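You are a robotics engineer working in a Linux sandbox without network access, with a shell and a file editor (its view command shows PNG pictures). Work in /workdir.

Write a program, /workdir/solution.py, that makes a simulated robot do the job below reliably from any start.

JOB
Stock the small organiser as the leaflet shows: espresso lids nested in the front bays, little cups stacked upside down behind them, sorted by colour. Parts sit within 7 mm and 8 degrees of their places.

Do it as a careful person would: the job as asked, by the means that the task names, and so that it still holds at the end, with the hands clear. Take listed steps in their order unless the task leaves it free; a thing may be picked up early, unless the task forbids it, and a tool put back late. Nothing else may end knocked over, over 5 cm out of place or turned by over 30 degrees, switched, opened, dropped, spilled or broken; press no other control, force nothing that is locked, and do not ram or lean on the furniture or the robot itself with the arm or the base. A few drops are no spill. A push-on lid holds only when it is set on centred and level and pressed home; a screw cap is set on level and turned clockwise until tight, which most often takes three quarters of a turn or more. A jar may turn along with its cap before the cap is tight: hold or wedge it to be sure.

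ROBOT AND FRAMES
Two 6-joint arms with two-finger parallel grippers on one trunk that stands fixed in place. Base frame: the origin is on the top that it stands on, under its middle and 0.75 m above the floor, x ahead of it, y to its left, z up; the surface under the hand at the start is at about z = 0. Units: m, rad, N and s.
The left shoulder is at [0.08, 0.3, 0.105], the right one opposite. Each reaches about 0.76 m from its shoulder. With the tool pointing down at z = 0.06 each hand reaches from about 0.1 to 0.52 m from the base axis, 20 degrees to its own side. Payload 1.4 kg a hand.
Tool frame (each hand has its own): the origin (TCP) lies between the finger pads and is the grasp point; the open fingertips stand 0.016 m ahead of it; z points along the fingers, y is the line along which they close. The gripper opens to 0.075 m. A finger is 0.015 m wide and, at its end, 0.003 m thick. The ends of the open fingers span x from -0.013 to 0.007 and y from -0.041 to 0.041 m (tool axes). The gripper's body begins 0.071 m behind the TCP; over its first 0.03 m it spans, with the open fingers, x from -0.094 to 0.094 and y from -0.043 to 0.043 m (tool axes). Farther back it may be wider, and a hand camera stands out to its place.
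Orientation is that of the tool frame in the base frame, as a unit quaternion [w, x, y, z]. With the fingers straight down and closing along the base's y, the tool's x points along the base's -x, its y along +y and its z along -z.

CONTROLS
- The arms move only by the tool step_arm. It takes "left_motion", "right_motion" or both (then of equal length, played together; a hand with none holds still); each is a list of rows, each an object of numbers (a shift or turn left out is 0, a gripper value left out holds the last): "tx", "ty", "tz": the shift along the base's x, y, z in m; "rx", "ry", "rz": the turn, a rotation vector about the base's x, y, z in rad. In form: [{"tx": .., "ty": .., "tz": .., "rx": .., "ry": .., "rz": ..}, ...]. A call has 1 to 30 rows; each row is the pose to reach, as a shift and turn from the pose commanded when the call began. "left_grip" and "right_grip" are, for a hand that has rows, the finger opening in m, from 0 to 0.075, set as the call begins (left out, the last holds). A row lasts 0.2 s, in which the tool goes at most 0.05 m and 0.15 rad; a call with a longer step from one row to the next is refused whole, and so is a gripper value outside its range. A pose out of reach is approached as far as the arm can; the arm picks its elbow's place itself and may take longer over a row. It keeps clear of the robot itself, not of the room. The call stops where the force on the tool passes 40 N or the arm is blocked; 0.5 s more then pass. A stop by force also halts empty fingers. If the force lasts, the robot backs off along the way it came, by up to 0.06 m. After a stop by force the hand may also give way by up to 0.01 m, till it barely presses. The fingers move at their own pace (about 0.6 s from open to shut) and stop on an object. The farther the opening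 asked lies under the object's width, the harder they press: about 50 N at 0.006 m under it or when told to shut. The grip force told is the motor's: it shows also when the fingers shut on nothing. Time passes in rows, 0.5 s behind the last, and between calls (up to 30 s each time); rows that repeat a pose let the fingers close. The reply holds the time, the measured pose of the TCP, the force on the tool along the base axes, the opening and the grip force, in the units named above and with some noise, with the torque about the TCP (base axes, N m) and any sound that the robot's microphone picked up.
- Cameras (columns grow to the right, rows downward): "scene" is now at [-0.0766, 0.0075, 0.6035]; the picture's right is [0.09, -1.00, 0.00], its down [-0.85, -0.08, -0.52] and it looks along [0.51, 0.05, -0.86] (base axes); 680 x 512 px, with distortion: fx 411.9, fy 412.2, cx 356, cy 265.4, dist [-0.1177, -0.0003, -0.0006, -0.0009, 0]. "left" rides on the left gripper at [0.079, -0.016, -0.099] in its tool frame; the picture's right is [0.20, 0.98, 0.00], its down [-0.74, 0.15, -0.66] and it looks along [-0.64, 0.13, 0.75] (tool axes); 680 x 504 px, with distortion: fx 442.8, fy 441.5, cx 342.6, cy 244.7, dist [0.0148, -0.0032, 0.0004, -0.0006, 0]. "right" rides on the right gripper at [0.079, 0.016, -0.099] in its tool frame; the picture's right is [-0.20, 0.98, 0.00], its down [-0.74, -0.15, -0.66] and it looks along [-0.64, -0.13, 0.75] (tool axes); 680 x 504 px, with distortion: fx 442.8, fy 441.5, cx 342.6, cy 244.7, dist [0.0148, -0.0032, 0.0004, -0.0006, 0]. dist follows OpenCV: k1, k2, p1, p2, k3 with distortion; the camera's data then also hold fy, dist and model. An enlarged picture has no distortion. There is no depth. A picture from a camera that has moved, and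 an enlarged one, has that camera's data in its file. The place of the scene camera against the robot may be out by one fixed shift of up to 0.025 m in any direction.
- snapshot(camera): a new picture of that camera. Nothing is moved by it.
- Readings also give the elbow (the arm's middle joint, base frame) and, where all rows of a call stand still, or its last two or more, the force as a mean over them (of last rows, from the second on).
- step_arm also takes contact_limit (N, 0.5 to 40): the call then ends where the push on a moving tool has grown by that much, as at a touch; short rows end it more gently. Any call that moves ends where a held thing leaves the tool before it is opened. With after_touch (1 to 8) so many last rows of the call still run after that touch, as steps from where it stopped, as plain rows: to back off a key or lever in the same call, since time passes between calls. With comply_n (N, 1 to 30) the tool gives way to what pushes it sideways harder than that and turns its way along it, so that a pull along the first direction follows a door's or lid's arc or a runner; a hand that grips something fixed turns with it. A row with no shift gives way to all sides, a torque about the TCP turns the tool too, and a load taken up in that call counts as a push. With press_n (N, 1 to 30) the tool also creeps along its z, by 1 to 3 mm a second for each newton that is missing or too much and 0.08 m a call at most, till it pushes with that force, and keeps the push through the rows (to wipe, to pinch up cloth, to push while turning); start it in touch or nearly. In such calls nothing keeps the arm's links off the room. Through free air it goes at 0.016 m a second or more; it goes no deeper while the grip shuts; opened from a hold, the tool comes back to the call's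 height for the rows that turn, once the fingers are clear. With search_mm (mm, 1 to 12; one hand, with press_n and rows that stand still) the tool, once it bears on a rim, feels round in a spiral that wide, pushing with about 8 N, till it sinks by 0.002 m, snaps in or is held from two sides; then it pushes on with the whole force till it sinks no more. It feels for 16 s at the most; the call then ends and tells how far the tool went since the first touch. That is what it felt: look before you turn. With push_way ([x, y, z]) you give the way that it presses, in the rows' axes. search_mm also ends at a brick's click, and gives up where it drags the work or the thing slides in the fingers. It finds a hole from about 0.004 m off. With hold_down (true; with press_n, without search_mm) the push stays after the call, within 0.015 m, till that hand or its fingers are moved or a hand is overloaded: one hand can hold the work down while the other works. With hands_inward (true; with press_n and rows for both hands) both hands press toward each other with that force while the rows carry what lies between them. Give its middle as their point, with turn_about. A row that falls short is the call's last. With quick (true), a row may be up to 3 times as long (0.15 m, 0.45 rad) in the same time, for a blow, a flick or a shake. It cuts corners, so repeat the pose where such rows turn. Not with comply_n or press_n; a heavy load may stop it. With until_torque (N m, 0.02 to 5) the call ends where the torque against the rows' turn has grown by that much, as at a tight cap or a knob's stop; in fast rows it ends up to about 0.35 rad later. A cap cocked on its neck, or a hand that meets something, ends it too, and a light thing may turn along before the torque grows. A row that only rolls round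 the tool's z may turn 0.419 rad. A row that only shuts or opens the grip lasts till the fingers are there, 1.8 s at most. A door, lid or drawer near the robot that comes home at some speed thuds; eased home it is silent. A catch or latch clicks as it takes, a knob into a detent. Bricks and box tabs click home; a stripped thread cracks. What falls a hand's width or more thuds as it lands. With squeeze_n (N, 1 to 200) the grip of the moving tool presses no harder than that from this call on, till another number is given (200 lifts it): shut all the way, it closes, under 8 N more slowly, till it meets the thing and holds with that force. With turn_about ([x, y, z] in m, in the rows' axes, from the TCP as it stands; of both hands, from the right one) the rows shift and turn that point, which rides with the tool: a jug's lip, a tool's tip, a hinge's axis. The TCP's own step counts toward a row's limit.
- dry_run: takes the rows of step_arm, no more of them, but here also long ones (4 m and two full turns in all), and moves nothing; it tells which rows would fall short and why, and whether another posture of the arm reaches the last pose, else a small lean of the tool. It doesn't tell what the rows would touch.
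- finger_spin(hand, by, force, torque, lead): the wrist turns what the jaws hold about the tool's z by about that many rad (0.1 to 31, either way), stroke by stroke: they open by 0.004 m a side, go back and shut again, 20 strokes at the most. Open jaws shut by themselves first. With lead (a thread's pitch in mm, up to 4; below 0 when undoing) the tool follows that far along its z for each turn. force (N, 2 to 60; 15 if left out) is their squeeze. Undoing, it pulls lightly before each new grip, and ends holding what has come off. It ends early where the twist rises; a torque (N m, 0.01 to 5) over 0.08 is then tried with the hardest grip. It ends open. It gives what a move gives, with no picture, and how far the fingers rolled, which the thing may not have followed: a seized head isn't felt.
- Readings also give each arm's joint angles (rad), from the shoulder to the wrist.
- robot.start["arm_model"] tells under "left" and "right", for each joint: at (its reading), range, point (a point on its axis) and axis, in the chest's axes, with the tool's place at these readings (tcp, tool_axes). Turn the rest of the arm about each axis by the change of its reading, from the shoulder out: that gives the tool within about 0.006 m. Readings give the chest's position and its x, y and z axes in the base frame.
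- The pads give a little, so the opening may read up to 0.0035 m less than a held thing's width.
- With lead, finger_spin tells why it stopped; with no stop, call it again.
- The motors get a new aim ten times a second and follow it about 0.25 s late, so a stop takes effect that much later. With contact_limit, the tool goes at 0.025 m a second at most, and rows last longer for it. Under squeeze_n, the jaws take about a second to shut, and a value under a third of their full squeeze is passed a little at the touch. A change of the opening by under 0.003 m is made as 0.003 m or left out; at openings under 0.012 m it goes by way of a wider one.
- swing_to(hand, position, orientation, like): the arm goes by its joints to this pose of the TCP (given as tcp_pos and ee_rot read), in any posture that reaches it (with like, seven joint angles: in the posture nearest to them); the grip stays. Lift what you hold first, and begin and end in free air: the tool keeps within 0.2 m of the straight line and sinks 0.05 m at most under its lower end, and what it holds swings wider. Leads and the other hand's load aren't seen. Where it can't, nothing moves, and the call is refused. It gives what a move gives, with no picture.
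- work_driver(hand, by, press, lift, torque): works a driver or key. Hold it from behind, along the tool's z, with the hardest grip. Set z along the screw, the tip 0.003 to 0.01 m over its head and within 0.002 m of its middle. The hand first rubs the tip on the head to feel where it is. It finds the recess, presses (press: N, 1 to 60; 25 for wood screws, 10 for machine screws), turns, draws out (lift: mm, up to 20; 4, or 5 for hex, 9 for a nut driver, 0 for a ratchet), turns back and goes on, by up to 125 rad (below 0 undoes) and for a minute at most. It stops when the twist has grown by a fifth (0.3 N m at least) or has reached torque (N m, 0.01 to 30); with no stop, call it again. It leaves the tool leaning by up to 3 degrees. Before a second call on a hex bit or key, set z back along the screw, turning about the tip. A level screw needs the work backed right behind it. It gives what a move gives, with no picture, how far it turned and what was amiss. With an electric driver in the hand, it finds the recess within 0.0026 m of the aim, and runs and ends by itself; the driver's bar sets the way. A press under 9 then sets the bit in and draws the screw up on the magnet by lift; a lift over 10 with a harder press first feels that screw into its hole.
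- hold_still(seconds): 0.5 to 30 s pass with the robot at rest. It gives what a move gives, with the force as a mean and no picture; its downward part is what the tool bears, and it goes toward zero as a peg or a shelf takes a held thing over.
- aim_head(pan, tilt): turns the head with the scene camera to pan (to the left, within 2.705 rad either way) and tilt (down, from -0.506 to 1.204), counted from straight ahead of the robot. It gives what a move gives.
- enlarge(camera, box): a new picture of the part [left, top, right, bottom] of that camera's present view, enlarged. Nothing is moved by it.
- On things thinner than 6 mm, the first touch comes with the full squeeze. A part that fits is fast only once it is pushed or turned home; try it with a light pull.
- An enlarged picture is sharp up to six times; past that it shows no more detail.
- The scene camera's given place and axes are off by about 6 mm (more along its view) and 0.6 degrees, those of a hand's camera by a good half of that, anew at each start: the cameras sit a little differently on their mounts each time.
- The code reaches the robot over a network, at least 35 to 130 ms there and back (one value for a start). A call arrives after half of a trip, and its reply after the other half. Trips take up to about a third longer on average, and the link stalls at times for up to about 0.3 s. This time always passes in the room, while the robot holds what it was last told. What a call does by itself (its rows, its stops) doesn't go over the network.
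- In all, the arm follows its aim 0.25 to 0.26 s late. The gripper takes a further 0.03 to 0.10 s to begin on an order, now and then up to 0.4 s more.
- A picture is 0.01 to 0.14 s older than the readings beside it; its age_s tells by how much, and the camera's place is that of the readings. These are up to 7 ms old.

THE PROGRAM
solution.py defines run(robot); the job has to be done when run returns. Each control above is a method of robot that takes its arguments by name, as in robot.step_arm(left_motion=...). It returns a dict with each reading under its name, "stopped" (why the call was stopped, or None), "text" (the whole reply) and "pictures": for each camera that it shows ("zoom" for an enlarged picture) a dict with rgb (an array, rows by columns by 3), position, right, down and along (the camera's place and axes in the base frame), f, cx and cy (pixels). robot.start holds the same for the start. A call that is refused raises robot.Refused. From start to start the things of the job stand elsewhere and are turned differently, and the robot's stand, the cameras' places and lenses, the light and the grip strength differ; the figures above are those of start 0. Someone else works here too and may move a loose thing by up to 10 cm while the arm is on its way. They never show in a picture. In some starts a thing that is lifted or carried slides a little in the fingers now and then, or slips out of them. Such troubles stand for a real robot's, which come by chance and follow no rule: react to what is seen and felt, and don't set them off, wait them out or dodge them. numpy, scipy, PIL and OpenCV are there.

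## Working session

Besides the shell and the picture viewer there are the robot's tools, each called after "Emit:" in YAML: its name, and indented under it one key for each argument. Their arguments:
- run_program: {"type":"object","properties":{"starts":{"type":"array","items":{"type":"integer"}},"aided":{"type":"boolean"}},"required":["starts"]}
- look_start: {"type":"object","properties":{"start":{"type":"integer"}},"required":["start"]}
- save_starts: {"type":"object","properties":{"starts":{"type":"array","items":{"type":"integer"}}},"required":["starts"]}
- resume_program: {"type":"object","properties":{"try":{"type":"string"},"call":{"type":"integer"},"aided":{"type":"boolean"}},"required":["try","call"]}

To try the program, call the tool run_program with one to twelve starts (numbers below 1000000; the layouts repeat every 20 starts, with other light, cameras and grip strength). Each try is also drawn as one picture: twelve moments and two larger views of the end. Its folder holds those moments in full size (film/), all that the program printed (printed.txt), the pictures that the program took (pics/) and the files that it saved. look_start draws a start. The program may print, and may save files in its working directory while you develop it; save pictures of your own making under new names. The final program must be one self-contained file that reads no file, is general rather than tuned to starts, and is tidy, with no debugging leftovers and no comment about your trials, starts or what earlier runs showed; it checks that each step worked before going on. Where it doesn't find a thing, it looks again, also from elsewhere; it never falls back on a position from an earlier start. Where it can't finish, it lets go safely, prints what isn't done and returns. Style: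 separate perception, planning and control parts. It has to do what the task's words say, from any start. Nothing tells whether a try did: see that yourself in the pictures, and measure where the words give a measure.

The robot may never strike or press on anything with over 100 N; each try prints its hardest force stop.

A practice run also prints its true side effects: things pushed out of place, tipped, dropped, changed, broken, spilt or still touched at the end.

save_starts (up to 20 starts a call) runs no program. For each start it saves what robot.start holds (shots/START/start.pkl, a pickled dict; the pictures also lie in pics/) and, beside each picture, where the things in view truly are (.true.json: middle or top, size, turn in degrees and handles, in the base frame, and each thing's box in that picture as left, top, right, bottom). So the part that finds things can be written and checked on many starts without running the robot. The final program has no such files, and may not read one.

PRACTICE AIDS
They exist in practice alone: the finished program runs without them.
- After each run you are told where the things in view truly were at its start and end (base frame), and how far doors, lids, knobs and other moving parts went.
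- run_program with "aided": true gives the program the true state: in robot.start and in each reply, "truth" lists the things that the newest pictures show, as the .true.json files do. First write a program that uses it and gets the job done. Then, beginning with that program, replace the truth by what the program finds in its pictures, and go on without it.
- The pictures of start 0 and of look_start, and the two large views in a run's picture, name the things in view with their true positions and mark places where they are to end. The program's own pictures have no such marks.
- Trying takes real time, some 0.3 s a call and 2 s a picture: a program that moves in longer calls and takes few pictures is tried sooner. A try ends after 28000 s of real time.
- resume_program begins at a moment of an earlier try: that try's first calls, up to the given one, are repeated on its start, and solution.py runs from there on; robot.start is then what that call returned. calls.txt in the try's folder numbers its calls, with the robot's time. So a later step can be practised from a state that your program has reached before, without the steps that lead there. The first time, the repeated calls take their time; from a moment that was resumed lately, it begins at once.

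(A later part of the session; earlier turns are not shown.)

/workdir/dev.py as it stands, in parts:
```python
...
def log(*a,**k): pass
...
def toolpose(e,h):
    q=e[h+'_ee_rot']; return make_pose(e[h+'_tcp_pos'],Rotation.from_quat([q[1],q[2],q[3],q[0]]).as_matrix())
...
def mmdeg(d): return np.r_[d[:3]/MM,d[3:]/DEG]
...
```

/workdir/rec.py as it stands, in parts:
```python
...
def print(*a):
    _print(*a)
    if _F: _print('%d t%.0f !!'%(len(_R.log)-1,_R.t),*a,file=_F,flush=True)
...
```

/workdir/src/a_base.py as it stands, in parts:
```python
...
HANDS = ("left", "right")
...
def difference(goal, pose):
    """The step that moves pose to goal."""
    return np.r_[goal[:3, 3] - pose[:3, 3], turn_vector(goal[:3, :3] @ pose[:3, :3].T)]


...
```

```bash
cd /workdir; grep -v 'cups\|TRUE cup' runs/017_start44/dev.txt | awk '$1>150 && $1<222 || /TRUE lid/' | cut -c1-150 | sed -n 1,60p; echo; grep -v 'cups\|TRUE cup' runs/017_start44/dev.txt | tail -32 | cut -c1-150
```

```text
152 t242 held s0.83 v0.78 [-0.1  0.1  0.1  1.3 -0.5 -0.7] gap 48.2/1.5 Fz -1.4 mark 1
152 t242 locate s0.75 v0.19 [-0.4 -1.8  1.7 -0.1  0.2 -0.1] {'again': False}
156 t247 held s0.75 v0.78 [ 0.4 -0.3 -0.  -0.  -0.2  0. ] gap 48.2/1.0 Fz 2.1 mark 1
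156 t247 locate s0.78 v0.13 [-0.2 -0.2  2.9 -0.1  0.1 -0. ] {'again': True}
157 t248 down [ -0.3  -0.1 -18.5  -0.4  -0.    0. ] gap 48.2/1.7 Fz 0.8
158 t249 down [-0.5  1.5 -8.6  0.1  0.3  0.1] gap 48.2/1.6 Fz 0.3
159 t250 down [-0.4 -1.2 -1.1  0.1 -0.1  0.1] gap 48.2/2.2 Fz 1.7
160 t251 open [-0.1 -1.1 -0.6  0.   0.   0.1] gap 62.3/0.0 Fz 0.4
166 t260 insp s0.73 v1.00 [-0.  -0.  -0.1  0.  -0.  -0. ]
166 t260 survey org [275.1 -68.7] -2.5 loose 7 all True 
166 t260 MOVE black lid at (0.239, -0.256) right lean 17 yaw 47 -> -3 BAY cost 7.5
168 t272 locate s0.82 v1.00 [ 0.  -0.4 -2.4 -0.   0.7 -0. ] {'again': False}
168 t272 mark mark 0
171 t275 locate s0.81 v1.00 [-0.9 -0.9  1.1 -0.   0.4  0. ] {'again': True}
171 t275 mark mark 1
172 t276 down [-0.7 -0.5 -9.4  0.2  0.   0.1] gap 75.0/0.1 Fz 1.0
173 t277 down [-0.2 -0.1 -1.2  0.3 -0.  -0.1] gap 74.9/0.1 Fz 3.3
175 t279 grip [-1.  -0.  -1.3  0.1  0.2 -0.1] gap 64.4/19.9 Fz 5.4
177 t280 held s0.76 v0.88 [ 0.9 -0.6  0.8 -0.   0.5  0. ] gap 64.4/20.2 Fz -1.0 mark 0
179 t284 held s0.75 v0.87 [-0.8 -0.1 -0.3 -0.5  1.8 -1. ] gap 64.4/19.8 Fz -0.4 mark -1
179 t284 locate s0.70 v0.33 [-0.3 -1.3  0.8  0.4  0.   0.2] {'again': False}
181 t286 held s0.72 v0.88 [ 0.1  0.  -0.1 -0.  -0.1  0. ] gap 64.4/19.8 Fz 1.8 mark 0
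181 t286 locate s0.71 v0.22 [ 0.1 -0.8  0.1  0.4 -0.  -0.1] {'again': True}
182 t287 down [  0.1   0.2 -20.6   0.3  -0.    0.1] gap 64.3/18.8 Fz 1.0
183 t288 down [ 0.6 -0.2 -7.6  0.1  0.1  0. ] gap 64.3/19.3 Fz 0.9
184 t289 down [-0.5 -0.2 -0.9 -0.   0.2  0.1] gap 64.3/19.1 Fz -0.3
185 t290 open [-0.3 -0.4 -0.2 -0.1 -0.   0.2] gap 68.3/0.1 Fz 0.4
191 t298 insp s0.73 v1.00 [-0.1 -0.1 -0.1  0.  -0.   0. ]
191 t298 BAY s0.67 v1.00 [ 0.3  1.1 -0.1  0.2  2.4 -0. ] mark -11 {'bay': 'black lids'}
191 t298 survey org [275.1 -68.7] -2.5 loose 6 all True 
      TRUE lid [1.  0.2] z 6 yaw -12 tilt 0
191 t298 MOVE black lid at (0.254, 0.103) left lean 17 yaw -71 -> -3 BAY cost 7.3
193 t308 locate s0.76 v1.00 [-0.5 -2.6 -3.1  0.8  0.1 -0. ] {'again': False}
193 t308 mark mark -1
195 t310 locate s0.74 v1.00 [ 0.2 -0.3  0.5  0.3  0.2  0. ] {'again': True}
195 t310 mark mark 1
196 t311 down [-1.2  0.8 -8.7 -0.  -0.1  0.4] gap 75.0/0.0 Fz 0.7
197 t312 down [-0.6 -0.  -0.9  0.1  0.2 -0.2] gap 75.0/0.1 Fz 1.6
199 t314 grip [-1.9 -0.6 -0.8  0.1  0.3 -0.5] gap 64.4/19.6 Fz 2.6
201 t315 held s0.60 v0.86 [ 3.   0.2 -1.   0.4 -1.2 -1. ] gap 64.4/19.9 Fz -1.1 mark -1
203 t320 held s0.76 v0.86 [-1.8 -1.   1.4 -2.5  1.4 -0.1] gap 64.4/19.5 Fz 1.1 mark 0
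203 t320 locate s0.80 v0.43 [-1.  -1.8  0.8 -0.3 -0.4 -0.2] {'again': False}
207 t323 held s0.74 v0.86 [-0.1  0.3  0.7  0.7 -1.  -0. ] gap 64.4/19.6 Fz -0.1 mark 0
207 t323 locate s0.76 v0.32 [ 1.8  1.1  0.6 -0.3 -0.2  0.3] {'again': True}
208 t324 down [ -0.6  -1.5 -20.   -0.2   0.7  -0.1] gap 64.4/19.8 Fz 0.9
209 t325 down [ -0.3   0.9 -12.8   0.4   0.    0.3] gap 64.4/20.2 Fz 0.4
210 t327 down [ 1.2 -0.9 -0.2  0.2 -0.2  0.2] gap 64.4/19.6 Fz 0.0
211 t328 open [ 0.8 -1.3 -0.5  0.2 -0.2  0.1] gap 68.4/0.0 Fz 0.6
217 t337 insp s0.73 v1.00 [-0.1 -0.1 -0.1  0.  -0.   0. ]
217 t337 BAY s0.69 v1.00 [-0.2  1.6 -0.1 -0.3  2.5  0. ] mark 1 {'bay': 'black lids'}
217 t337 survey org [275.1 -68.7] -2.5 loose 5 all True 
      TRUE lid [1.  0.2] z 6 yaw -12 tilt 0 
      TRUE lid [1.  0.2] z 11 yaw 1 tilt 0
217 t337 MOVE black lid at (0.334, -0.318) right lean -0 yaw 81 -> 60 [130.  40.] cost 8.7
220 t351 locate s0.83 v1.00 [-0.8 -0.9 -0.6 -0.2  1.6  0. ] {'again': False}
220 t351 mark mark 1
      TRUE lid [1.  0.2] z 6 yaw -12 tilt 0 
      TRUE lid [1.  0.2] z 11 yaw 1 tilt 0
      TRUE lid [1.  0.2] z 6 yaw -12 tilt 0 
      TRUE lid [ 1.  -0.8] z 16 yaw -1 tilt 0 

      TRUE lid [-0.   0.1] z 21 yaw 1 tilt 0 
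      TRUE lid [-0.   1.1] z 11 yaw 0 tilt 0 
      TRUE lid [-0.4 -0.8] z 6 yaw 1 tilt 0 
      TRUE lid [-2.5  0.1] z 11 yaw 3 tilt 3
407 t623 MOVE white lid at (0.130, 0.120) left lean 17 yaw -10 -> -3 BAY cost 2.9
409 t630 locate s0.69 v1.00 [ 1.1  1.3 -1.1 -0.1 -0.6  0. ] {'again': False}
409 t630 mark mark 3
413 t634 locate s0.78 v1.00 [ 0.   0.7  0.5 -0.2  0.1 -0. ] {'again': True}
413 t634 mark mark 1
414 t635 down [ 2.3  0.8 -9.4  0.3  0.   0.1] gap 75.0/0.1 Fz 1.0
415 t636 down [ 0.7  0.2 -0.6  0.2  0.   0. ] gap 74.9/0.0 Fz 2.4
417 t638 grip [ 0.6  0.8 -0.3  0.4 -0.1  0.2] gap 64.4/20.2 Fz 4.0
419 t639 held s0.74 v0.86 [ 0.8 -1.1 -0.4 -0.5  1.2 -1. ] gap 64.4/20.3 Fz -0.5 mark -1
421 t643 held s0.90 v0.85 [-0.3  0.1  0.8  0.  -1.   1. ] gap 64.4/20.7 Fz 2.1 mark 1
421 t643 locate s0.83 v0.33 [-1.8 -0.1  0.8 -0.1 -0.2 -0.6] {'again': False}
423 t645 held s0.89 v0.86 [ 0.1  0.  -0.1 -0.2 -0.  -0. ] gap 64.4/19.6 Fz 0.6 mark 0
423 t645 locate s0.79 v0.20 [ 1.6  1.2  0.1 -0.4 -0.2  0.2] {'again': True}
424 t646 down [  0.1   1.4 -19.7   0.2  -0.   -0. ] gap 64.4/20.3 Fz 0.1
425 t647 down [-0.3  0.5 -9.3 -0.3 -0.1 -0.1] gap 64.4/20.3 Fz 0.2
426 t648 down [-0.3  0.1 -1.7 -0.  -0.1 -0.1] gap 64.4/20.2 Fz 1.3
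427 t649 open [-0.2  0.2  0.1  0.1 -0.3  0.4] gap 68.4/0.0 Fz 0.5
433 t658 insp s0.72 v1.00 [-0.5  0.5 -0.1  0.  -0.  -0.3]
433 t658 BAY s0.79 v1.00 [-0.7  0.5 -0.1 -0.7  2.6  0. ] mark 1 {'bay': 'black lids'}
433 t658 BAY s0.72 v1.00 [ 0.5  0.3  0.3 -1.2 -2.4 -0. ] mark 0 {'bay': 'white lids'}
433 t658 survey org [275.1 -68.7] -2.5 loose 0 all True 
      TRUE lid [1.  1.2] z 6 yaw -12 tilt 0 
      TRUE lid [1.  0.2] z 16 yaw -1 tilt 0 
      TRUE lid [-0.   0.1] z 21 yaw 1 tilt 0 
      TRUE lid [-0.   1.1] z 11 yaw 0 tilt 0 
      TRUE lid [-0.5  0.2] z 6 yaw 1 tilt 0 
      TRUE lid [-0.5  0.2] z 19 yaw -1 tilt 1 
      TRUE lid [-2.5  0.1] z 10 yaw 3 tilt 4
```

```bash
cd /workdir; cat t19.py; python t19.py 017_start42:166,169 017_start43:57,58,59,60 017_start45:303,306 017_start46:151 017_start47:424,434 017_start52:405 | cut -c1-420
```

```text
from dev import *
import re
np.set_printoptions(precision=3)
for a in sys.argv[1:]:
    d,ks=a.split(':'); rec=pickle.load(open('runs/'+d+'/log.pkl','rb'))
    for k in map(int,ks.split(',')):
        n,ar,r=rec[k]; h='left' if 'left_motion' in ar else 'right'
        print(d,k,len(ar.get(h+'_motion',[])),[l for l in r['text'].split('\n') if not re.match('(left|right)_|time_s|chest|head pan',l)], r[h+'_tcp_pos'],r[h+'_joint angles'])
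print(np.array(rec[0][2]['arm_model']['left']['range']).T)
017_start42 166 8 ['left hand out of reach, approached as far as the arm can: row 5 (row 5: joint 4 at its end (1 is at the shoulder); short by 0.005 m and 0.0 rad)', "left joints allow a turn about the tool's z of: [2.269, -1.745]"] [0.3421, -0.1109, 0.1694] [0.995, 0.908, 0.0, 0.325, 1.489, 1.71, 0.237]
017_start42 169 2 ["left hand out of reach, approached as far as the arm can: row 1 (row 1: the arm can't take that pose from this posture; short by 0.009 m and 0.0 rad)", "left joints allow a turn about the tool's z of: [2.269, -1.745]"] [0.3506, -0.1156, 0.1574] [0.986, 0.965, 0.0, 0.265, 1.491, 1.71, 0.23]
017_start43 57 7 ['right hand out of reach, approached as far as the arm can: row 6 (row 6: joint 4 at its end (1 is at the shoulder); short by 0.005 m and 0.0 rad)', "right joints allow a turn about the tool's z of: [1.396, 0.0]"] [0.3665, 0.1035, 0.147] [0.929, 0.901, 0.0, 0.431, 1.426, 1.731, 0.546]
017_start43 58 2 ["right joints allow a turn about the tool's z of: [1.396, 0.0]"] [0.3573, 0.0842, 0.1212] [0.92, 0.892, 0.0, 0.538, 1.45, 1.726, 0.541]
017_start43 59 1 ["right joints allow a turn about the tool's z of: [1.571, 0.0]"] [0.3582, 0.0837, 0.1223] [0.916, 0.89, 0.0, 0.536, 1.45, 1.724, 0.534]
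017_start43 60 1 ["right joints allow a turn about the tool's z of: [1.571, 0.0]"] [0.361, 0.0903, 0.1312] [0.92, 0.894, 0.0, 0.499, 1.443, 1.724, 0.532]
017_start45 303 2 ["left hand out of reach, approached as far as the arm can: row 1 (row 1: the arm would meet the robot's body; short by 0.004 m and 0.0 rad)", "left joints allow a turn about the tool's z of: [0.0, 0.0]"] [0.1478, 0.2098, 0.071] [0.435, -0.548, 0.0, 2.438, 1.26, 1.552, 1.246]
017_start45 306 2 ["left hand out of reach, approached as far as the arm can: row 1 (row 1: the arm would meet the robot's body; short by 0.017 m and 0.0 rad)", "left joints allow a turn about the tool's z of: [0.0, 0.0]"] [0.1477, 0.2099, 0.071] [0.435, -0.548, 0.0, 2.438, 1.26, 1.552, 1.248]
017_start46 151 8 ['left hand out of reach, approached as far as the arm can: row 5 (row 5: joint 4 at its end (1 is at the shoulder); short by 0.015 m and 0.0 rad)', "left joints allow a turn about the tool's z of: [2.269, -1.92]"] [0.2957, -0.1015, 0.1734] [1.031, 0.798, 0.0, 0.492, 1.517, 1.58, 0.115]
017_start47 424 20 ["left hand out of reach, approached as far as the arm can: row 17 (row 17: the arm would meet the robot's body; short by 0.003 m and 0.035 rad)", "left joints allow a turn about the tool's z of: [0.698, -3.665]"] [0.1379, 0.1034, 0.0658] [1.712, -0.138, 0.0, 2.327, 1.068, 1.976, -1.337]
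017_start47 434 15 ["left hand out of reach, approached as far as the arm can: row 11 (row 11: the arm would meet the robot's body; short by 0.006 m and 0.122 rad)", "left joints allow a turn about the tool's z of: [0.873, -3.491]"] [0.1161, 0.0918, 0.1003] [1.773, -0.208, 0.0, 2.21, 1.152, 1.934, -1.152]
017_start52 405 20 ["left hand out of reach, approached as far as the arm can: row 11 (row 11: the arm would meet the robot's body; short by 0.005 m and 0.07 rad)", "left joints allow a turn about the tool's z of: [0.0, -1.92]"] [0.1947, 0.1978, 0.0457] [0.661, -0.463, 0.0, 2.48, 0.862, 1.627, 0.173]
[[-2.583 -1.536  0.     0.035 -1.536  0.035 -2.059]
 [ 3.019  2.059  0.     3.054  1.536  3.107  2.059]]
```

```bash
cd /workdir; python t21.py 017
```

```text
cup BAY carry                n  4 s [83. 84. 86.] v [100. 100.] mean [-3.9  0.4 -0.2  0.2  2.   0. ] max [6.6 1.4 0.3 0.6 3.4 0. ]
cup BAY pick                 n  5 s [86. 86. 91.] v [100. 100.] mean [-1.8 -0.3 -0.2  0.   1.1  0. ] max [2.8 1.7 0.3 0.3 2.2 0. ]
cup BAY seat                 n 73 s [77. 83. 87.] v [100. 100.] mean [-3.1 -0.2 -0.3 -0.   1.4  0. ] max [7.8 2.6 0.9 0.6 3.4 0. ]
cup at grip                  n 52 s [0. 0. 0.] v [0. 0.] mean [ 0.1  0.1  0.  -0.   0.   0. ] max [2.  1.9 5.1 0.5 0.7 0.5]
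cup at open                  n 52 s [0. 0. 0.] v [0. 0.] mean [ 0.  -0.  -0.2  0.  -0.   0. ] max [2.3 1.4 2.3 0.5 0.5 0.4]
cup grip                     n 52 s [0. 0. 0.] v [0. 0.] mean [ 0.1  0.   0.8 -0.   0.   0.1] max [1.7 2.4 4.3 0.5 0.5 0.5]
cup held carry               n 96 s [58. 68. 78.] v [70. 78.] mean [-0.   0.  -0.   0.1 -0.1 -0. ] max [3.1 2.6 2.1 2.  2.5 4. ]
cup held carry first         n 52 s [50. 61. 76.] v [70. 78.] mean [ 0.8 -0.4  0.4 -0.2 -0.3  0.3] max [4.8 3.2 1.8 2.1 1.8 4.7]
cup held pick                n  3 s [76. 77. 79.] v [76. 78.] mean [-0.   1.4  0.1 -0.7  0.1  3.2] max [0.5 2.6 0.9 1.4 0.3 6.9]
cup insp carry               n  2 s [76. 76. 78.] v [100. 100.] mean [-0.1 -0.1  0.1  0.   0.   0. ] max [0.1 0.1 0.1 0.  0.  0. ]
cup insp pick                n  3 s [72. 72. 72.] v [100. 100.] mean [-0.1 -0.1  0.1  0.   0.   0. ] max [0.1 0.1 0.1 0.  0.  0. ]
cup insp seat                n 51 s [72. 73. 79.] v [100. 100.] mean [-0. -0.  0.  0. -0.  0.] max [0.1 0.1 0.2 0.  0.1 0. ]
cup locate again carry       n 41 s [59. 67. 87.] v [ 8. 22.] mean [ 0.2 -0.1  1.1 -0.   0.1 -0. ] max [2.5 5.2 7.7 0.4 0.5 0.4]
cup locate again pick        n 53 s [40. 65. 78.] v [70. 87.] mean [-0.7  0.   1.6 -0.  -0.   0. ] max [5.  4.8 6.1 0.7 0.8 0. ]
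cup locate carry             n 43 s [62. 67. 78.] v [19. 34.] mean [-0.5  0.7  1.4  0.   0.1  0. ] max [11.1  9.5  7.8  0.6  0.5  0.4]
cup locate pick              n 56 s [19. 60. 78.] v [ 95. 100.] mean [-0.4 -0.6 -2.2  0.1 -0.1 -0. ] max [23.  26.9  8.2  1.7  1.5  0.2]
cup open                     n 52 s [0. 0. 0.] v [0. 0.] mean [-0.   0.   0.1 -0.   0.   0. ] max [2.  1.7 2.9 0.6 0.5 0.4]
lid BAY carry                n  8 s [77. 78. 82.] v [100. 100.] mean [-2.7 -0.9 -0.   0.1  1.   0. ] max [6.  2.9 0.4 1.  2.8 0. ]
lid BAY pick                 n 22 s [72. 79. 83.] v [100. 100.] mean [-3.2  0.4 -0.3  0.2  1.6  0. ] max [7.8 2.1 0.5 1.5 3.3 0. ]
lid BAY seat                 n402 s [59. 77. 83.] v [100. 100.] mean [-2.9  0.  -0.2  0.2  1.5  0. ] max [7.9 2.9 0.5 2.  5.6 0. ]
lid at grip                  n120 s [0. 0. 0.] v [0. 0.] mean [-0.1 -0.  -1.3 -0.   0.  -0. ] max [1.9 2.  6.6 0.6 0.4 0.4]
lid at open                  n120 s [0. 0. 0.] v [0. 0.] mean [ 0.  -0.1 -0.2 -0.   0.   0. ] max [1.9 1.7 3.2 0.5 0.5 0.4]
lid grip                     n120 s [0. 0. 0.] v [0. 0.] mean [-0.2  0.2 -1.1  0.   0.1  0. ] max [2.8 2.3 6.4 0.6 0.7 0.7]
lid held carry               n190 s [55. 71. 78.] v [82. 87.] mean [-0.2 -0.   0.2  0.   0.2 -0.1] max [8.5 2.9 3.4 3.1 2.5 5.3]
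lid held carry first         n120 s [47. 62. 76.] v [83. 87.] mean [ 0.1  0.1  0.6 -0.   0.5 -0.2] max [5.5 4.  4.5 3.3 3.4 6. ]
lid held pick                n  3 s [73. 73. 74.] v [85. 88.] mean [-0.1  0.1  0.   0.1 -0.1  0.4] max [0.1 0.3 0.5 0.3 0.7 0.6]
lid insp carry               n  2 s [72. 72. 72.] v [100. 100.] mean [-0.4  0.   0.   0.   0.   0.1] max [0.5 0.  0.  0.  0.  0.2]
lid insp pick                n  7 s [72. 73. 78.] v [100. 100.] mean [-0.3 -0.3  0.   0.   0.   0.2] max [0.5 0.7 0.  0.  0.  0.4]
lid insp seat                n120 s [70. 72. 73.] v [100. 100.] mean [-0.2 -0.1  0.   0.   0.   0.1] max [0.5 0.7 0.2 0.  0.  0.4]
lid locate again carry       n 70 s [65. 72. 77.] v [18. 26.] mean [-0.   0.2 -0.1 -0.1 -0.  -0. ] max [2.3 2.2 1.1 0.5 0.5 0.5]
lid locate again pick        n123 s [ 9. 56. 73.] v [100. 100.] mean [-0.2  0.   0.7  0.1  0.   0. ] max [4.3 3.7 3.9 1.6 1.6 0. ]
lid locate carry             n 70 s [63. 73. 77.] v [26. 38.] mean [-0.3  0.1  1.1 -0.   0.   0. ] max [4.9 3.3 3.7 0.4 0.6 0.7]
lid locate pick              n126 s [45. 63. 76.] v [100. 100.] mean [-0.3 -0.1 -1.1  0.   0.   0. ] max [15.8  6.1  7.1  2.4  2.1  0.2]
lid open                     n120 s [0. 0. 0.] v [0. 0.] mean [-0.  -0.1  0.3 -0.   0.   0. ] max [3.6 3.  3.3 0.9 1.2 0.6]
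```

```bash
cd /workdir; export OMP_NUM_THREADS=1; python - <<'E'
from dev import *
rec=pickle.load(open('runs/016_start21/log.pkl','rb'))
n=0
for name,a,r in rec:
    if name=='dry_run':
        if n<3 or n%15==0: print({k:(len(v) if isinstance(v,list) else v) for k,v in a.items()}, {k:v for k,v in r.items() if k not in('truth','pictures')})
        n+=1
print(n)
rec=pickle.load(open('runs/017_start43/log.pkl','rb'))
np.set_printoptions(precision=1)
for k in range(55,64):
    name,a,r=rec[k]
    if name=='step_arm':
        row=a['right_motion'][-1]; print(k,len(a['right_motion']),mmdeg(np.array(list(row.values()))),'got',mmdeg(difference(toolpose(r,'right'),last)),r['right_joint angles'])
    if 'right_tcp_pos' in r: last=toolpose(r,'right')
E
grep -n 'MOVE' runs/017_start45/dev.txt runs/017_start47/dev.txt runs/017_start52/dev.txt | grep lid | cut -c1-150
```

```text
{'left_motion': 7} {'stopped': None, 'text': "left hand would fall short: row 6, 7 (row 6: the arm would meet the robot's body; short by 0.048 m and 0.0 rad; no clear posture reaches the last pose from here; it does with the tool turned by [0.035, 0.227, 0.14] rad about the base axes)", 'left hand would fall short': "row 6, 7 (row 6: the arm would meet the robot's body; short by 0.048 m and 0.0 rad; no clear posture reaches the last pose from here; it does with the tool turned by [0.035, 0.227, 0.14] rad about the base axes)"}
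{'left_motion': 7} {'stopped': None, 'text': "left hand would fall short: row 6, 7 (row 6: the arm would meet the robot's body; short by 0.014 m and 0.0 rad; another posture of the arm reaches the last pose)", 'left hand would fall short': "row 6, 7 (row 6: the arm would meet the robot's body; short by 0.014 m and 0.0 rad; another posture of the arm reaches the last pose)"}
{'left_motion': 7} {'stopped': None, 'text': 'every row is in reach', 'every row is in reach': ''}
{'left_motion': 7} {'stopped': None, 'text': 'every row is in reach', 'every row is in reach': ''}
{'left_motion': 7} {'stopped': None, 'text': 'every row is in reach', 'every row is in reach': ''}
{'left_motion': 7} {'stopped': None, 'text': 'every row is in reach', 'every row is in reach': ''}
{'left_motion': 7} {'stopped': None, 'text': "left hand would fall short: row 6, 7 (row 6: the arm would meet the robot's body; short by 0.04 m and 0.0 rad; no clear posture reaches the last pose from here; it does with the tool turned by [0.035, 0.262, 0.0] rad about the base axes)", 'left hand would fall short': "row 6, 7 (row 6: the arm would meet the robot's body; short by 0.04 m and 0.0 rad; no clear posture reaches the last pose from here; it does with the tool turned by [0.035, 0.262, 0.0] rad about the base axes)"}
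{'left_motion': 7} {'stopped': None, 'text': "left hand would fall short: row 6, 7 (row 6: the arm would meet the robot's body; short by 0.053 m and 0.0 rad; no clear posture reaches the last pose from here; it does with the tool turned by [-0.454, 0.262, 0.0] rad about the base axes)", 'left hand would fall short': "row 6, 7 (row 6: the arm would meet the robot's body; short by 0.053 m and 0.0 rad; no clear posture reaches the last pose from here; it does with the tool turned by [-0.454, 0.262, 0.0] rad about the base axes)"}
85
runs/017_start45/dev.txt:127:165 t297 MOVE black lid at (0.237, -0.154) right lean 17 yaw 23 -> -0 BAY cost 6.3
runs/017_start45/dev.txt:154:191 t338 MOVE black lid at (0.237, 0.179) left lean 17 yaw -71 -> -0 BAY cost 6.9
runs/017_start45/dev.txt:169:199 t357 MOVE black lid at (0.369, -0.253) right lean 17 yaw -28 -> 105 [130. -40.] cost 8.2
runs/017_start45/dev.txt:193:222 t404 MOVE black lid at (0.130, -0.040) left lean 17 yaw -100 -> -0 BAY cost 4.9
runs/017_start45/dev.txt:221:248 t445 MOVE black lid at (0.329, 0.271) left lean -0 yaw -84 -> -45 [130.  80.] cost 8.5
runs/017_start45/dev.txt:247:271 t484 MOVE black lid at (0.130, 0.080) left lean 17 yaw -115 -> -0 BAY cost 2.9
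runs/017_start45/dev.txt:276:299 t527 MOVE black lid at (0.146, 0.209) left lean -0 yaw 44 -> -90 [130. -40.] cost 8.4
runs/017_start45/dev.txt:296:310 t553 MOVE black lid at (0.146, 0.209) left lean 10 yaw 54 -> -135 [130. -40.] cost 11.1
runs/017_start45/dev.txt:316:321 t580 MOVE black lid at (0.146, 0.209) left lean -20 yaw -50 -> -90 [130.  80.] cost 12.0
runs/017_start45/dev.txt:342:342 t615 MOVE black lid at (0.130, 0.080) left lean 17 yaw -110 -> -0 BAY cost 2.0
runs/017_start45/dev.txt:372:368 t654 MOVE white lid at (0.225, 0.284) left lean 17 yaw 47 -> -0 BAY cost 6.7
runs/017_start45/dev.txt:404:395 t696 MOVE white lid at (0.334, 0.177) left lean 24 yaw -41 -> -0 BAY cost 8.1
runs/017_start45/dev.txt:438:421 t738 MOVE white lid at (0.337, -0.149) right lean 17 yaw 76 -> 45 [130. -40.] cost 6.5
runs/017_start45/dev.txt:468:444 t777 MOVE white lid at (0.130, -0.040) right lean 17 yaw 95 -> -0 BAY cost 2.9
runs/017_start47/dev.txt:128:163 t261 MOVE black lid at (0.245, -0.147) right lean 17 yaw 25 -> -0 BAY cost 9.1
runs/017_start47/dev.txt:155:190 t307 MOVE black lid at (0.367, -0.280) right lean 17 yaw -63 -> 90 [150. -40.] cost 8.6
runs/017_start47/dev.txt:179:214 t352 MOVE black lid at (0.150, -0.040) left lean 17 yaw -100 -> -0 BAY cost 4.9
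runs/017_start47/dev.txt:208:241 t394 MOVE black lid at (0.255, 0.180) left lean 17 yaw -96 -> -120 [150. -40.] cost 6.5
runs/017_start47/dev.txt:233:263 t432 MOVE black lid at (0.150, -0.040) left lean 17 yaw -95 -> -0 BAY cost 2.6
runs/017_start47/dev.txt:262:288 t468 MOVE black lid at (0.347, 0.273) left lean -0 yaw -84 -> -45 [150.  80.] cost 7.7
runs/017_start47/dev.txt:289:311 t504 MOVE black lid at (0.150, 0.080) left lean 17 yaw -115 -> -0 BAY cost 2.1
runs/017_start47/dev.txt:319:338 t544 MOVE white lid at (0.353, 0.179) left lean 24 yaw -61 -> -120 [150. -40.] cost 9.9
runs/017_start47/dev.txt:346:360 t584 MOVE white lid at (0.150, -0.040) left lean 17 yaw -100 -> -0 BAY cost 5.9
runs/017_start47/dev.txt:378:384 t621 MOVE white lid at (0.357, -0.148) right lean 24 yaw 125 -> -0 BAY cost 9.4
runs/017_start47/dev.txt:411:412 t668 MOVE white lid at (0.243, 0.285) left lean -30 yaw -49 -> 165 [150.  80.] cost 16.2
runs/017_start47/dev.txt:443:432 t704 MOVE white lid at (0.243, 0.285) left lean -30 yaw -51 -> 165 [130.  80.] cost 24.3
runs/017_start47/dev.txt:467:442 t728 MOVE white lid at (0.243, 0.285) left lean -30 yaw -51 -> 15 [ 130. -120.] cost 23.4
runs/017_start47/dev.txt:488:453 t753 MOVE white lid at (0.130, -0.120) right lean 17 yaw 110 -> 30 [ 330. -180.] cost 6.2
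runs/017_start47/dev.txt:517:475 t788 MOVE white lid at (0.332, -0.185) right lean 17 yaw 15 -> -0 BAY cost 3.0
runs/017_start52/dev.txt:128:167 t289 MOVE black lid at (0.251, 0.198) left lean 17 yaw -70 -> 1 BAY cost 6.2
runs/017_start52/dev.txt:155:193 t332 MOVE black lid at (0.343, -0.221) right lean 17 yaw 70 -> -45 [ 343.3 -220.6] cost 8.8
runs/017_start52/dev.txt:179:216 t376 MOVE black lid at (0.343, -0.221) right lean 17 yaw -10 -> 1 BAY cost 5.0
runs/017_start52/dev.txt:207:244 t416 MOVE black lid at (0.231, -0.159) right lean 17 yaw -10 -> 90 [150. -20.] cost 6.9
runs/017_start52/dev.txt:231:265 t451 MOVE black lid at (0.150, -0.020) right lean 17 yaw 155 -> 1 BAY cost 3.3
runs/017_start52/dev.txt:260:295 t496 MOVE black lid at (0.343, 0.292) left lean -0 yaw -84 -> -60 [170. 140.] cost 8.4
runs/017_start52/dev.txt:288:319 t532 MOVE black lid at (0.170, 0.140) left lean 17 yaw -130 -> 1 BAY cost 2.5
runs/017_start52/dev.txt:318:345 t572 MOVE white lid at (0.344, -0.129) right lean 17 yaw 86 -> 90 [ 170. -120.] cost 10.4
runs/017_start52/dev.txt:344:366 t609 MOVE white lid at (0.170, -0.120) right lean 17 yaw 130 -> 1 BAY cost 6.8
runs/017_start52/dev.txt:376:392 t650 MOVE white lid at (0.227, 0.306) left lean 17 yaw 56 -> -105 [170. 140.] cost 9.4
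runs/017_start52/dev.txt:407:412 t686 MOVE white lid at (0.227, 0.306) left lean 17 yaw 56 -> -75 [230. 220.] cost 8.9
runs/017_start52/dev.txt:427:421 t708 MOVE white lid at (0.230, 0.220) left lean 17 yaw -100 -> 1 BAY cost 5.5
runs/017_start52/dev.txt:460:447 t749 MOVE white lid at (0.348, 0.197) left lean 17 yaw -71 -> -96 [348.2 197.4] cost 7.6
runs/017_start52/dev.txt:490:470 t785 MOVE white lid at (0.348, 0.197) left lean 24 yaw -66 -> 1 BAY cost 3.3Traceback (most recent call last):
  File "<stdin>", line 14, in <module>
NameError: name 'last' is not defined. Did you mean: 'list'?
```

View /workdir/runs/017_start47/film.png

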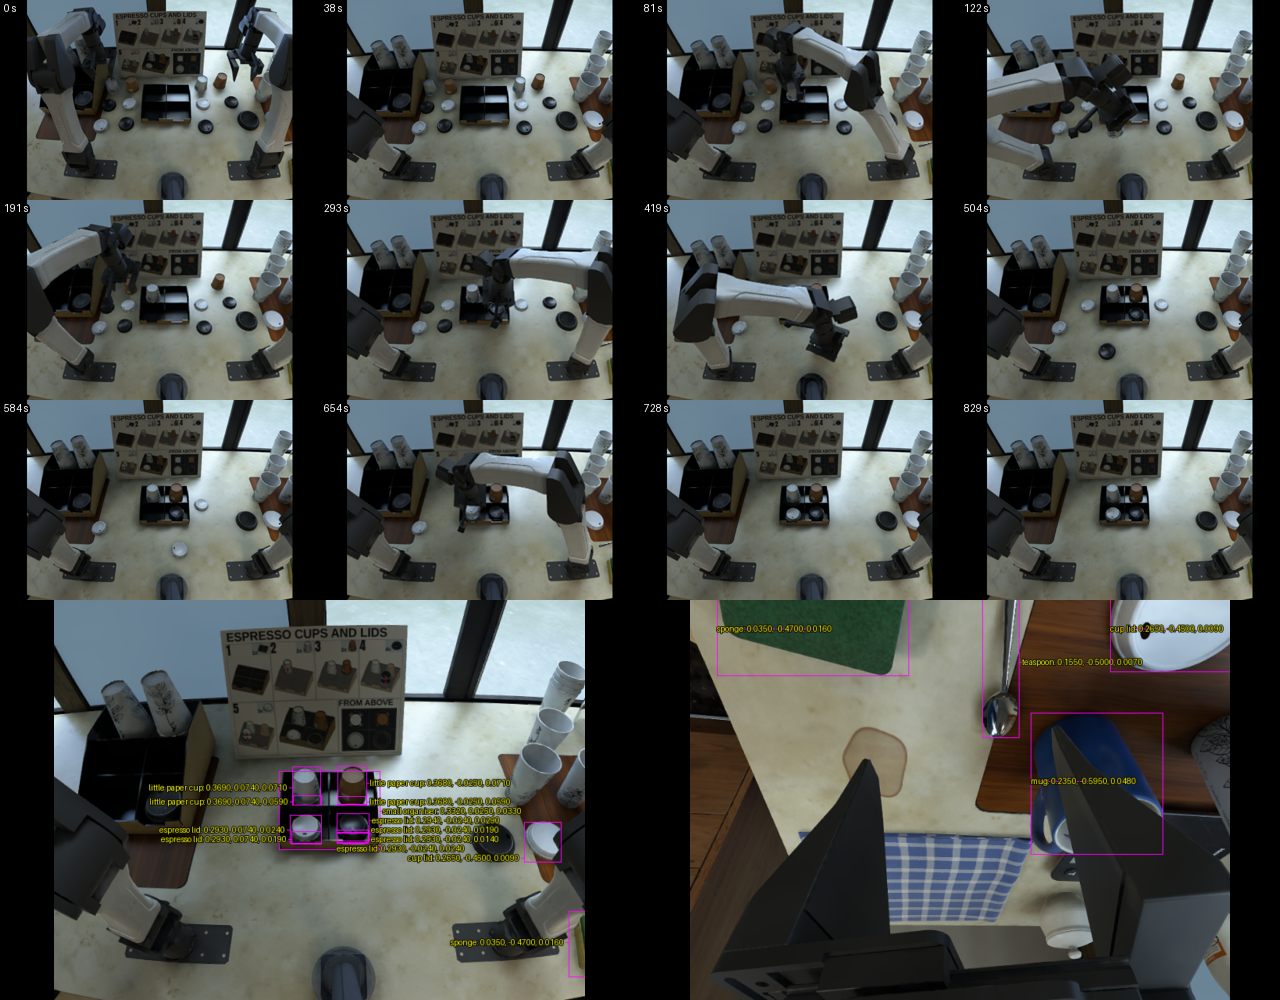

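```bash
cd /workdir; export OMP_NUM_THREADS=1; python - <<'E'
from dev import *
np.set_printoptions(precision=1)
for d,h,ks in (('017_start43','right',range(53,66)),('017_start42','left',range(163,172)),('017_start46','left',range(149,156))):
  rec=pickle.load(open('runs/'+d+'/log.pkl','rb')); last=None
  for k in ks:
    name,a,r=rec[k]
    if name=='step_arm' and last is not None:
        row=a[h+'_motion'][-1]; print(k,len(a[h+'_motion']),mmdeg(np.array(list(row.values()))),'got',mmdeg(difference(toolpose(r,h),last)),r[h+'_joint angles'],r['stopped'],'OOR' if 'out of reach' in r['text'] else '')
    if h+'_tcp_pos' in r: last=toolpose(r,h)
E
sed -n 1,45p runs/017_start43/dev.txt | cut -c1-150 | grep -A14 MOVE | tail -22
```

```text
55 11 [-191.2  153.1   64.9   -0.2    1.3   19.4] got [-190.2  152.8   70.7    0.2    1.    19.5] [1.018, 0.45, 0.0, 1.173, 1.23, 1.74, 0.623] None 
57 7 [ 77.4  32.6 -20.6  -1.2   0.3  -0.7] got [85.2 49.7 -0.4  3.5 -3.6 -0.8] [0.929, 0.901, 0.0, 0.431, 1.426, 1.731, 0.546] None OOR
58 2 [ -7.8 -17.1 -20.2  -4.7   3.9   0.1] got [ -9.2 -19.3 -25.8  -5.6   4.4  -0.3] [0.92, 0.892, 0.0, 0.538, 1.45, 1.726, 0.541] None 
59 1 [ 1.4  2.2  5.6  0.9 -0.6  0.3] got [ 0.9 -0.5  1.1  0.2 -0.1  0.4] [0.916, 0.89, 0.0, 0.536, 1.45, 1.724, 0.534] None 
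60 1 [ 0.5  2.7  4.5  0.7 -0.5 -0.1] got [ 2.8  6.6  8.9  1.9 -1.4  0.2] [0.92, 0.894, 0.0, 0.499, 1.443, 1.724, 0.532] None 
62 3 [ -3.3  -3.8 -24.4  -0.9   0.8   3.1] got [-14.1 -19.8 -25.3  -4.5   3.8   2.7] [0.916, 0.813, 0.0, 0.742, 1.374, 1.705, 0.483] None 
63 3 [-0.1 -0.3 20.2 -0.   0.  -0. ] got [ 1.8  3.9 21.6  1.4 -1.   0.2] [0.918, 0.846, 0.0, 0.595, 1.459, 1.705, 0.483] None 
65 20 [-135.3 -500.7   26.2    0.3    2.1  -61.5] got [-139.5 -507.4   23.5   -0.7    4.6  -61. ] [-0.705, -0.29, 0.0, 1.953, 1.274, 1.581, -0.063] None 
166 8 [ 67.7 -63.  -23.8   0.8  -0.2  -0.4] got [ 46.8 -47.2  -2.9   0.3  -0.8  -0.3] [0.995, 0.908, 0.0, 0.325, 1.489, 1.71, 0.237] None OOR
167 3 [ 20.9 -15.8 -20.9   0.5   0.5  -0.1] got [ 2.2 -0.1 -3.   0.2  0.   0.1] [0.991, 0.916, 0.0, 0.319, 1.487, 1.712, 0.236] None OOR
168 3 [ 18.7 -15.7 -17.9   0.3   0.5  -0.3] got [ 4.8 -3.1 -9.2  0.3  0.2  0.1] [0.988, 0.953, 0.0, 0.286, 1.489, 1.71, 0.232] None OOR
169 2 [ 13.9 -12.6  -8.7  -0.    0.4  -0.3] got [ 1.5 -1.5  0.2 -0.3 -0.3 -0.1] [0.986, 0.965, 0.0, 0.265, 1.491, 1.71, 0.23] None OOR
171 20 [-109.8  466.9   -5.3    2.6   15.    54.8] got [-110.2  467.8   -8.5    2.8   15.5   54.6] [-0.265, -0.312, 0.0, 1.976, 1.3, 1.58, -0.033] None 
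151 8 [ 54.6 -76.8 -25.3   0.7   0.2   0.1] got [ 33.7 -49.3  -4.8  -0.4  -0.3  -0.2] [1.031, 0.798, 0.0, 0.492, 1.517, 1.58, 0.115] None OOR
152 3 [ 20.9 -27.5 -20.5   1.1   0.6   0.3] got [ 4.3 -5.5 -3.7 -0.6 -0.4  0.1] [1.03, 0.826, 0.0, 0.459, 1.511, 1.58, 0.115] None OOR
153 3 [ 16.6 -22.  -16.8   1.7   0.9   0.3] got [ 1.8 -3.5 -2.1 -0.3 -0.3  0. ] [1.031, 0.843, 0.0, 0.438, 1.51, 1.58, 0.115] None OOR
154 2 [ 14.8 -18.5 -14.7   1.9   1.2   0.3] got [ 1.8 -2.1 -2.  -0.1  0.  -0.1] [1.03, 0.853, 0.0, 0.426, 1.508, 1.58, 0.113] None OOR
47 t102 mark mark -1
48 t104 down [-1.5 -0.9 -7.4  0.  -0.2 -0.3] gap 65.0/0.0 Fz 0.4
49 t105 down [ 0.7  0.3  4.  -0.1 -0.2 -0.1] gap 65.0/0.1 Fz 0.5
51 t107 STOP gap 48.3/1.9 Fz 0.4 {'stop': 'stopped in row 1 (right hand): the held thing left the tool; the commanded pose is now the measured one'}
52 t108 grip [ 0.7  0.1  4.3 -0.1 -0.1 -0.1] gap 48.3/1.6 Fz -0.4
54 t109 held s0.75 v0.77 [ 4.8 -0.3 -1.5  0.8 -1.2  4.7] gap 48.3/1.8 Fz -0.6 mark 4
56 t113 held s0.60 v0.76 [-0.6  0.5  0.6  0.8 -0.2  0.7] gap 48.3/1.8 Fz 1.2 mark -2
56 t113 locate s0.72 v0.36 [-1.2  5.2  1.9  0.3  0.5  0.1] {'again': False}
57 t116 STOP gap 48.3/1.5 Fz -2.1 {'stop': None}
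61 t118 held s0.65 v0.77 [ 0.5 -0.7 -0.2 -0.3 -0.1 -3.3] gap 48.3/1.8 Fz -2.1 mark -2
61 t118 locate s0.90 v0.23 [-0.7 -0.2  2.  -0.1  0.1  0.1] {'again': True}
--
67 t128 MOVE white cup at (0.475, -0.110) right lean 17 yaw 1 -> 105 [150. -20.] cost 3.4
70 t139 held s0.79 v0.76 [-0.5  2.6 -0.7  0.4  0.3  6.9] gap 48.3/1.7 Fz -1.2 mark 5
71 t141 down [ 2.5 -3.7 -9.4 -0.6 -0.  -1. ] gap 48.3/1.9 Fz 1.1
72 t142 down [-0.6  0.8 -0.7  0.2 -0.3  0. ] gap 48.3/1.5 Fz 0.1
73 t143 open [-0.9  1.1 -0.2  0.2 -0.3  0.2] gap 65.3/0.0 Fz 0.6
78 t150 survey org [333.3  16.8] 0.1 loose 11 all True
78 t150 MOVE white cup at (0.152, -0.029) left lean 17 yaw -124 -> -20 BAY cost 0.4
81 t165 locate s0.74 v1.00 [-5.6 -5.3 -3.8 -0.3 -1.2 -0.1] {'again': False}
81 t165 mark mark -1
84 t168 locate s0.82 v0.87 [ 1.   2.5  4.2 -0.3  0.2 -0. ] {'again': True}
```

```bash
cd /workdir; export OMP_NUM_THREADS=1; python - <<'E'
from dev import *
np.set_printoptions(precision=2)
rows=[]
for d in sorted(glob.glob('runs/01[47]_*')):
  rec=pickle.load(open(d+'/log.pkl','rb')); last={}
  for k,(name,a,r) in enumerate(rec):
    if name=='step_arm':
        h='left' if 'left_motion' in a else 'right'
        j=r[h+'_joint angles']; row=np.array(list(a[h+'_motion'][-1].values()))
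        e=mmdeg(difference(toolpose(r,h),last[h])-row)
        oor='out of reach' in r['text']
        if j[3]<0.9 or oor and 'body' not in r['text']: rows.append((j[3],j[4],d[5:],k,h,np.linalg.norm(e[:3]),np.linalg.norm(e[3:]),oor,r[h+'_tcp_pos']))
    for h in HANDS:
        if h+'_tcp_pos' in r: last[h]=toolpose(r,h)
rows.sort()
for r in rows[:75]: print('%.2f %.2f %s %d %s err %.0f mm %.1f deg %s %s'%r)
print(len(rows))
E
```

```text
0.27 1.49 017_start42 169 left err 19 mm 0.7 deg True [0.3506, -0.1156, 0.1574]
0.29 1.49 017_start42 168 left err 21 mm 0.5 deg True [0.3491, -0.1141, 0.1572]
0.32 1.49 017_start42 167 left err 30 mm 0.6 deg True [0.3443, -0.111, 0.1664]
0.33 1.49 017_start42 166 left err 33 mm 0.7 deg True [0.3421, -0.1109, 0.1694]
0.35 1.50 017_start44 162 left err 0 mm 0.5 deg False [0.3061, -0.1257, 0.1684]
0.38 1.48 017_start45 53 right err 14 mm 3.6 deg False [0.3731, 0.0882, 0.1433]
0.43 1.51 017_start46 154 left err 24 mm 2.4 deg True [0.3036, -0.1126, 0.1656]
0.43 1.48 017_start52 52 right err 11 mm 2.7 deg False [0.3646, 0.0869, 0.1427]
0.43 1.43 017_start43 57 right err 28 mm 6.1 deg True [0.3665, 0.1035, 0.147]
0.44 1.51 017_start46 153 left err 28 mm 2.3 deg True [0.3018, -0.1105, 0.1676]
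0.46 1.51 017_start46 152 left err 32 mm 1.9 deg True [0.3, -0.107, 0.1697]
0.48 1.50 017_start50 176 left err 2 mm 0.3 deg False [0.3694, -0.0641, 0.1697]
0.49 1.52 017_start46 151 left err 40 mm 1.3 deg True [0.2957, -0.1015, 0.1734]
0.50 1.46 017_start45 52 right err 5 mm 1.0 deg False [0.3675, 0.0776, 0.1296]
0.50 1.44 017_start43 60 right err 6 mm 1.5 deg False [0.361, 0.0903, 0.1312]
0.54 1.45 017_start43 59 right err 5 mm 0.9 deg False [0.3582, 0.0837, 0.1223]
0.54 1.44 017_start45 44 right err 5 mm 0.9 deg False [0.3636, 0.0796, 0.121]
0.54 1.45 017_start43 58 right err 6 mm 1.1 deg False [0.3573, 0.0842, 0.1212]
0.55 1.43 017_start45 45 right err 3 mm 0.4 deg False [0.3637, 0.0791, 0.1285]
0.58 1.36 014_start33 57 right err 5 mm 1.2 deg False [0.3686, 0.089, 0.1353]
0.59 1.41 017_start45 46 right err 1 mm 0.1 deg False [0.3641, 0.0786, 0.1258]
0.59 1.40 017_start47 49 right err 2 mm 0.4 deg False [0.3562, 0.085, 0.1496]
0.59 1.46 017_start43 63 right err 5 mm 1.7 deg False [0.3487, 0.0744, 0.1275]
0.60 1.52 017_start48 46 right err 2 mm 0.6 deg False [0.3233, 0.0725, 0.1434]
0.61 1.35 014_start33 50 right err 4 mm 0.9 deg False [0.3647, 0.0878, 0.1257]
0.63 1.40 017_start52 44 right err 6 mm 1.1 deg False [0.3552, 0.0795, 0.1201]
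0.64 1.33 014_start33 51 right err 1 mm 0.4 deg False [0.3644, 0.0887, 0.1303]
0.66 1.32 017_start44 154 left err 4 mm 0.6 deg False [0.3071, -0.1246, 0.15]
0.66 1.37 017_start52 51 right err 6 mm 0.9 deg False [0.3587, 0.0768, 0.1331]
0.66 1.38 017_start52 45 right err 2 mm 0.7 deg False [0.3556, 0.0799, 0.1274]
0.67 1.47 017_start51 130 left err 1 mm 0.2 deg False [0.3733, -0.0227, 0.1738]
0.67 1.48 017_start45 134 left err 2 mm 0.1 deg False [0.3707, -0.0242, 0.1703]
0.68 1.43 017_start42 238 left err 2 mm 0.3 deg False [0.2885, -0.1292, 0.0901]
0.68 1.31 017_start44 155 left err 1 mm 0.2 deg False [0.3046, -0.1247, 0.1462]
0.68 1.31 017_start47 48 right err 6 mm 1.1 deg False [0.362, 0.092, 0.135]
0.69 1.33 017_start47 41 right err 2 mm 0.3 deg False [0.3599, 0.0863, 0.1296]
0.70 1.40 017_start42 230 left err 2 mm 0.7 deg False [0.2881, -0.1318, 0.0764]
0.70 1.29 017_start44 161 left err 4 mm 0.7 deg False [0.3057, -0.1233, 0.1509]
0.71 1.29 017_start44 153 left err 8 mm 1.2 deg False [0.3054, -0.1242, 0.1375]
0.72 1.31 017_start47 42 right err 5 mm 1.1 deg False [0.358, 0.0856, 0.1232]
0.72 1.36 017_start51 47 right err 1 mm 0.2 deg False [0.3726, 0.0587, 0.1363]
0.72 1.44 014_start29 210 left err 1 mm 0.3 deg False [0.2993, -0.1052, 0.075]
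0.73 1.33 017_start50 169 left err 1 mm 0.3 deg False [0.3676, -0.0667, 0.1479]
0.74 1.47 014_start29 201 left err 4 mm 0.5 deg False [0.2752, -0.1088, 0.0913]
0.74 1.37 017_start43 62 right err 19 mm 4.6 deg False [0.3469, 0.0705, 0.1059]
0.74 1.33 017_start50 168 left err 4 mm 0.6 deg False [0.3694, -0.0659, 0.1451]
0.74 1.43 017_start43 179 left err 1 mm 0.3 deg False [0.3664, -0.0264, 0.1734]
0.75 1.27 017_start47 40 right err 4 mm 1.1 deg False [0.3612, 0.0896, 0.1259]
0.75 1.30 017_start45 48 right err 1 mm 0.4 deg False [0.3647, 0.0771, 0.103]
0.75 1.25 014_start33 53 right err 2 mm 0.1 deg False [0.366, 0.0888, 0.1081]
0.76 1.39 014_start29 204 left err 1 mm 0.3 deg False [0.2998, -0.1069, 0.0758]
0.77 1.40 014_start29 203 left err 5 mm 1.0 deg False [0.2982, -0.1051, 0.0706]
0.77 1.40 017_start47 133 left err 1 mm 0.5 deg False [0.366, -0.0299, 0.1735]
0.77 1.44 014_start21 41 right err 1 mm 0.8 deg False [0.3275, 0.0543, 0.125]
0.78 1.44 014_start21 47 right err 3 mm 0.5 deg False [0.3296, 0.0532, 0.1268]
0.78 1.31 017_start50 175 left err 3 mm 0.4 deg False [0.3689, -0.0654, 0.1506]
0.78 1.40 017_start48 39 right err 1 mm 0.6 deg False [0.3195, 0.0737, 0.1235]
0.79 1.36 017_start52 134 left err 1 mm 0.6 deg False [0.359, -0.0452, 0.1767]
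0.79 1.39 017_start48 45 right err 4 mm 0.8 deg False [0.3228, 0.0722, 0.1275]
0.79 1.25 017_start45 49 right err 1 mm 0.2 deg False [0.3664, 0.0793, 0.0917]
0.79 1.32 017_start42 237 left err 2 mm 0.4 deg False [0.2911, -0.132, 0.0769]
0.81 1.27 017_start52 47 right err 2 mm 0.3 deg False [0.3554, 0.0802, 0.1055]
0.81 1.44 014_start33 64 left err 5 mm 0.6 deg False [0.5254, 0.2188, 0.1101]
0.81 1.43 014_start29 211 left err 6 mm 0.7 deg False [0.2704, -0.106, 0.0861]
0.82 1.39 017_start42 228 left err 3 mm 0.6 deg False [0.2592, -0.128, 0.0918]
0.83 1.21 017_start47 44 right err 3 mm 0.3 deg False [0.3613, 0.0886, 0.1121]
0.83 1.18 014_start33 54 right err 2 mm 0.4 deg False [0.3678, 0.0873, 0.0932]
0.84 1.37 017_start50 51 right err 1 mm 0.6 deg False [0.3708, 0.0218, 0.1401]
0.84 1.26 017_start51 40 right err 1 mm 0.4 deg False [0.3724, 0.0589, 0.1197]
0.85 1.22 017_start45 50 right err 1 mm 0.4 deg False [0.3658, 0.0781, 0.0821]
0.85 1.22 017_start45 51 right err 1 mm 0.2 deg False [0.3659, 0.0783, 0.0816]
0.85 1.26 017_start51 46 right err 5 mm 0.8 deg False [0.3736, 0.0578, 0.1248]
0.85 1.40 014_start29 71 left err 2 mm 0.3 deg False [0.3839, -0.0073, 0.1479]
0.85 1.40 014_start29 72 left err 1 mm 0.2 deg False [0.3834, -0.0082, 0.1476]
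0.85 1.41 014_start29 70 left err 5 mm 0.9 deg False [0.3798, -0.0108, 0.1426]
90
```

```bash
cd /workdir; export OMP_NUM_THREADS=1; cat t22.py; python t22.py 0,0,680,504 3 0.62 017_start42:57 017_start42:61 017_start42:345 017_start43:335 017_start43:337 017_start48:344
```

```text
from dev import *
# crops of hand pictures: run:call ...
ims=[]; cache={}
box=[int(v) for v in sys.argv[1].split(',')]
for a in sys.argv[4:]:
    d,k=a.split(':')
    if d not in cache: cache[d]=pickle.load(open('runs/'+d+'/log.pkl','rb'))
    for n,p in cache[d][int(k)][2]['pictures'].items():
        ims.append(label(np.ascontiguousarray((255*(np.asarray(p['rgb'])/255)**0.6).astype(np.uint8)[box[1]:box[3],box[0]:box[2]]),a[4:]))
sheet(ims,cols=int(sys.argv[2]),scale=float(sys.argv[3]))
```

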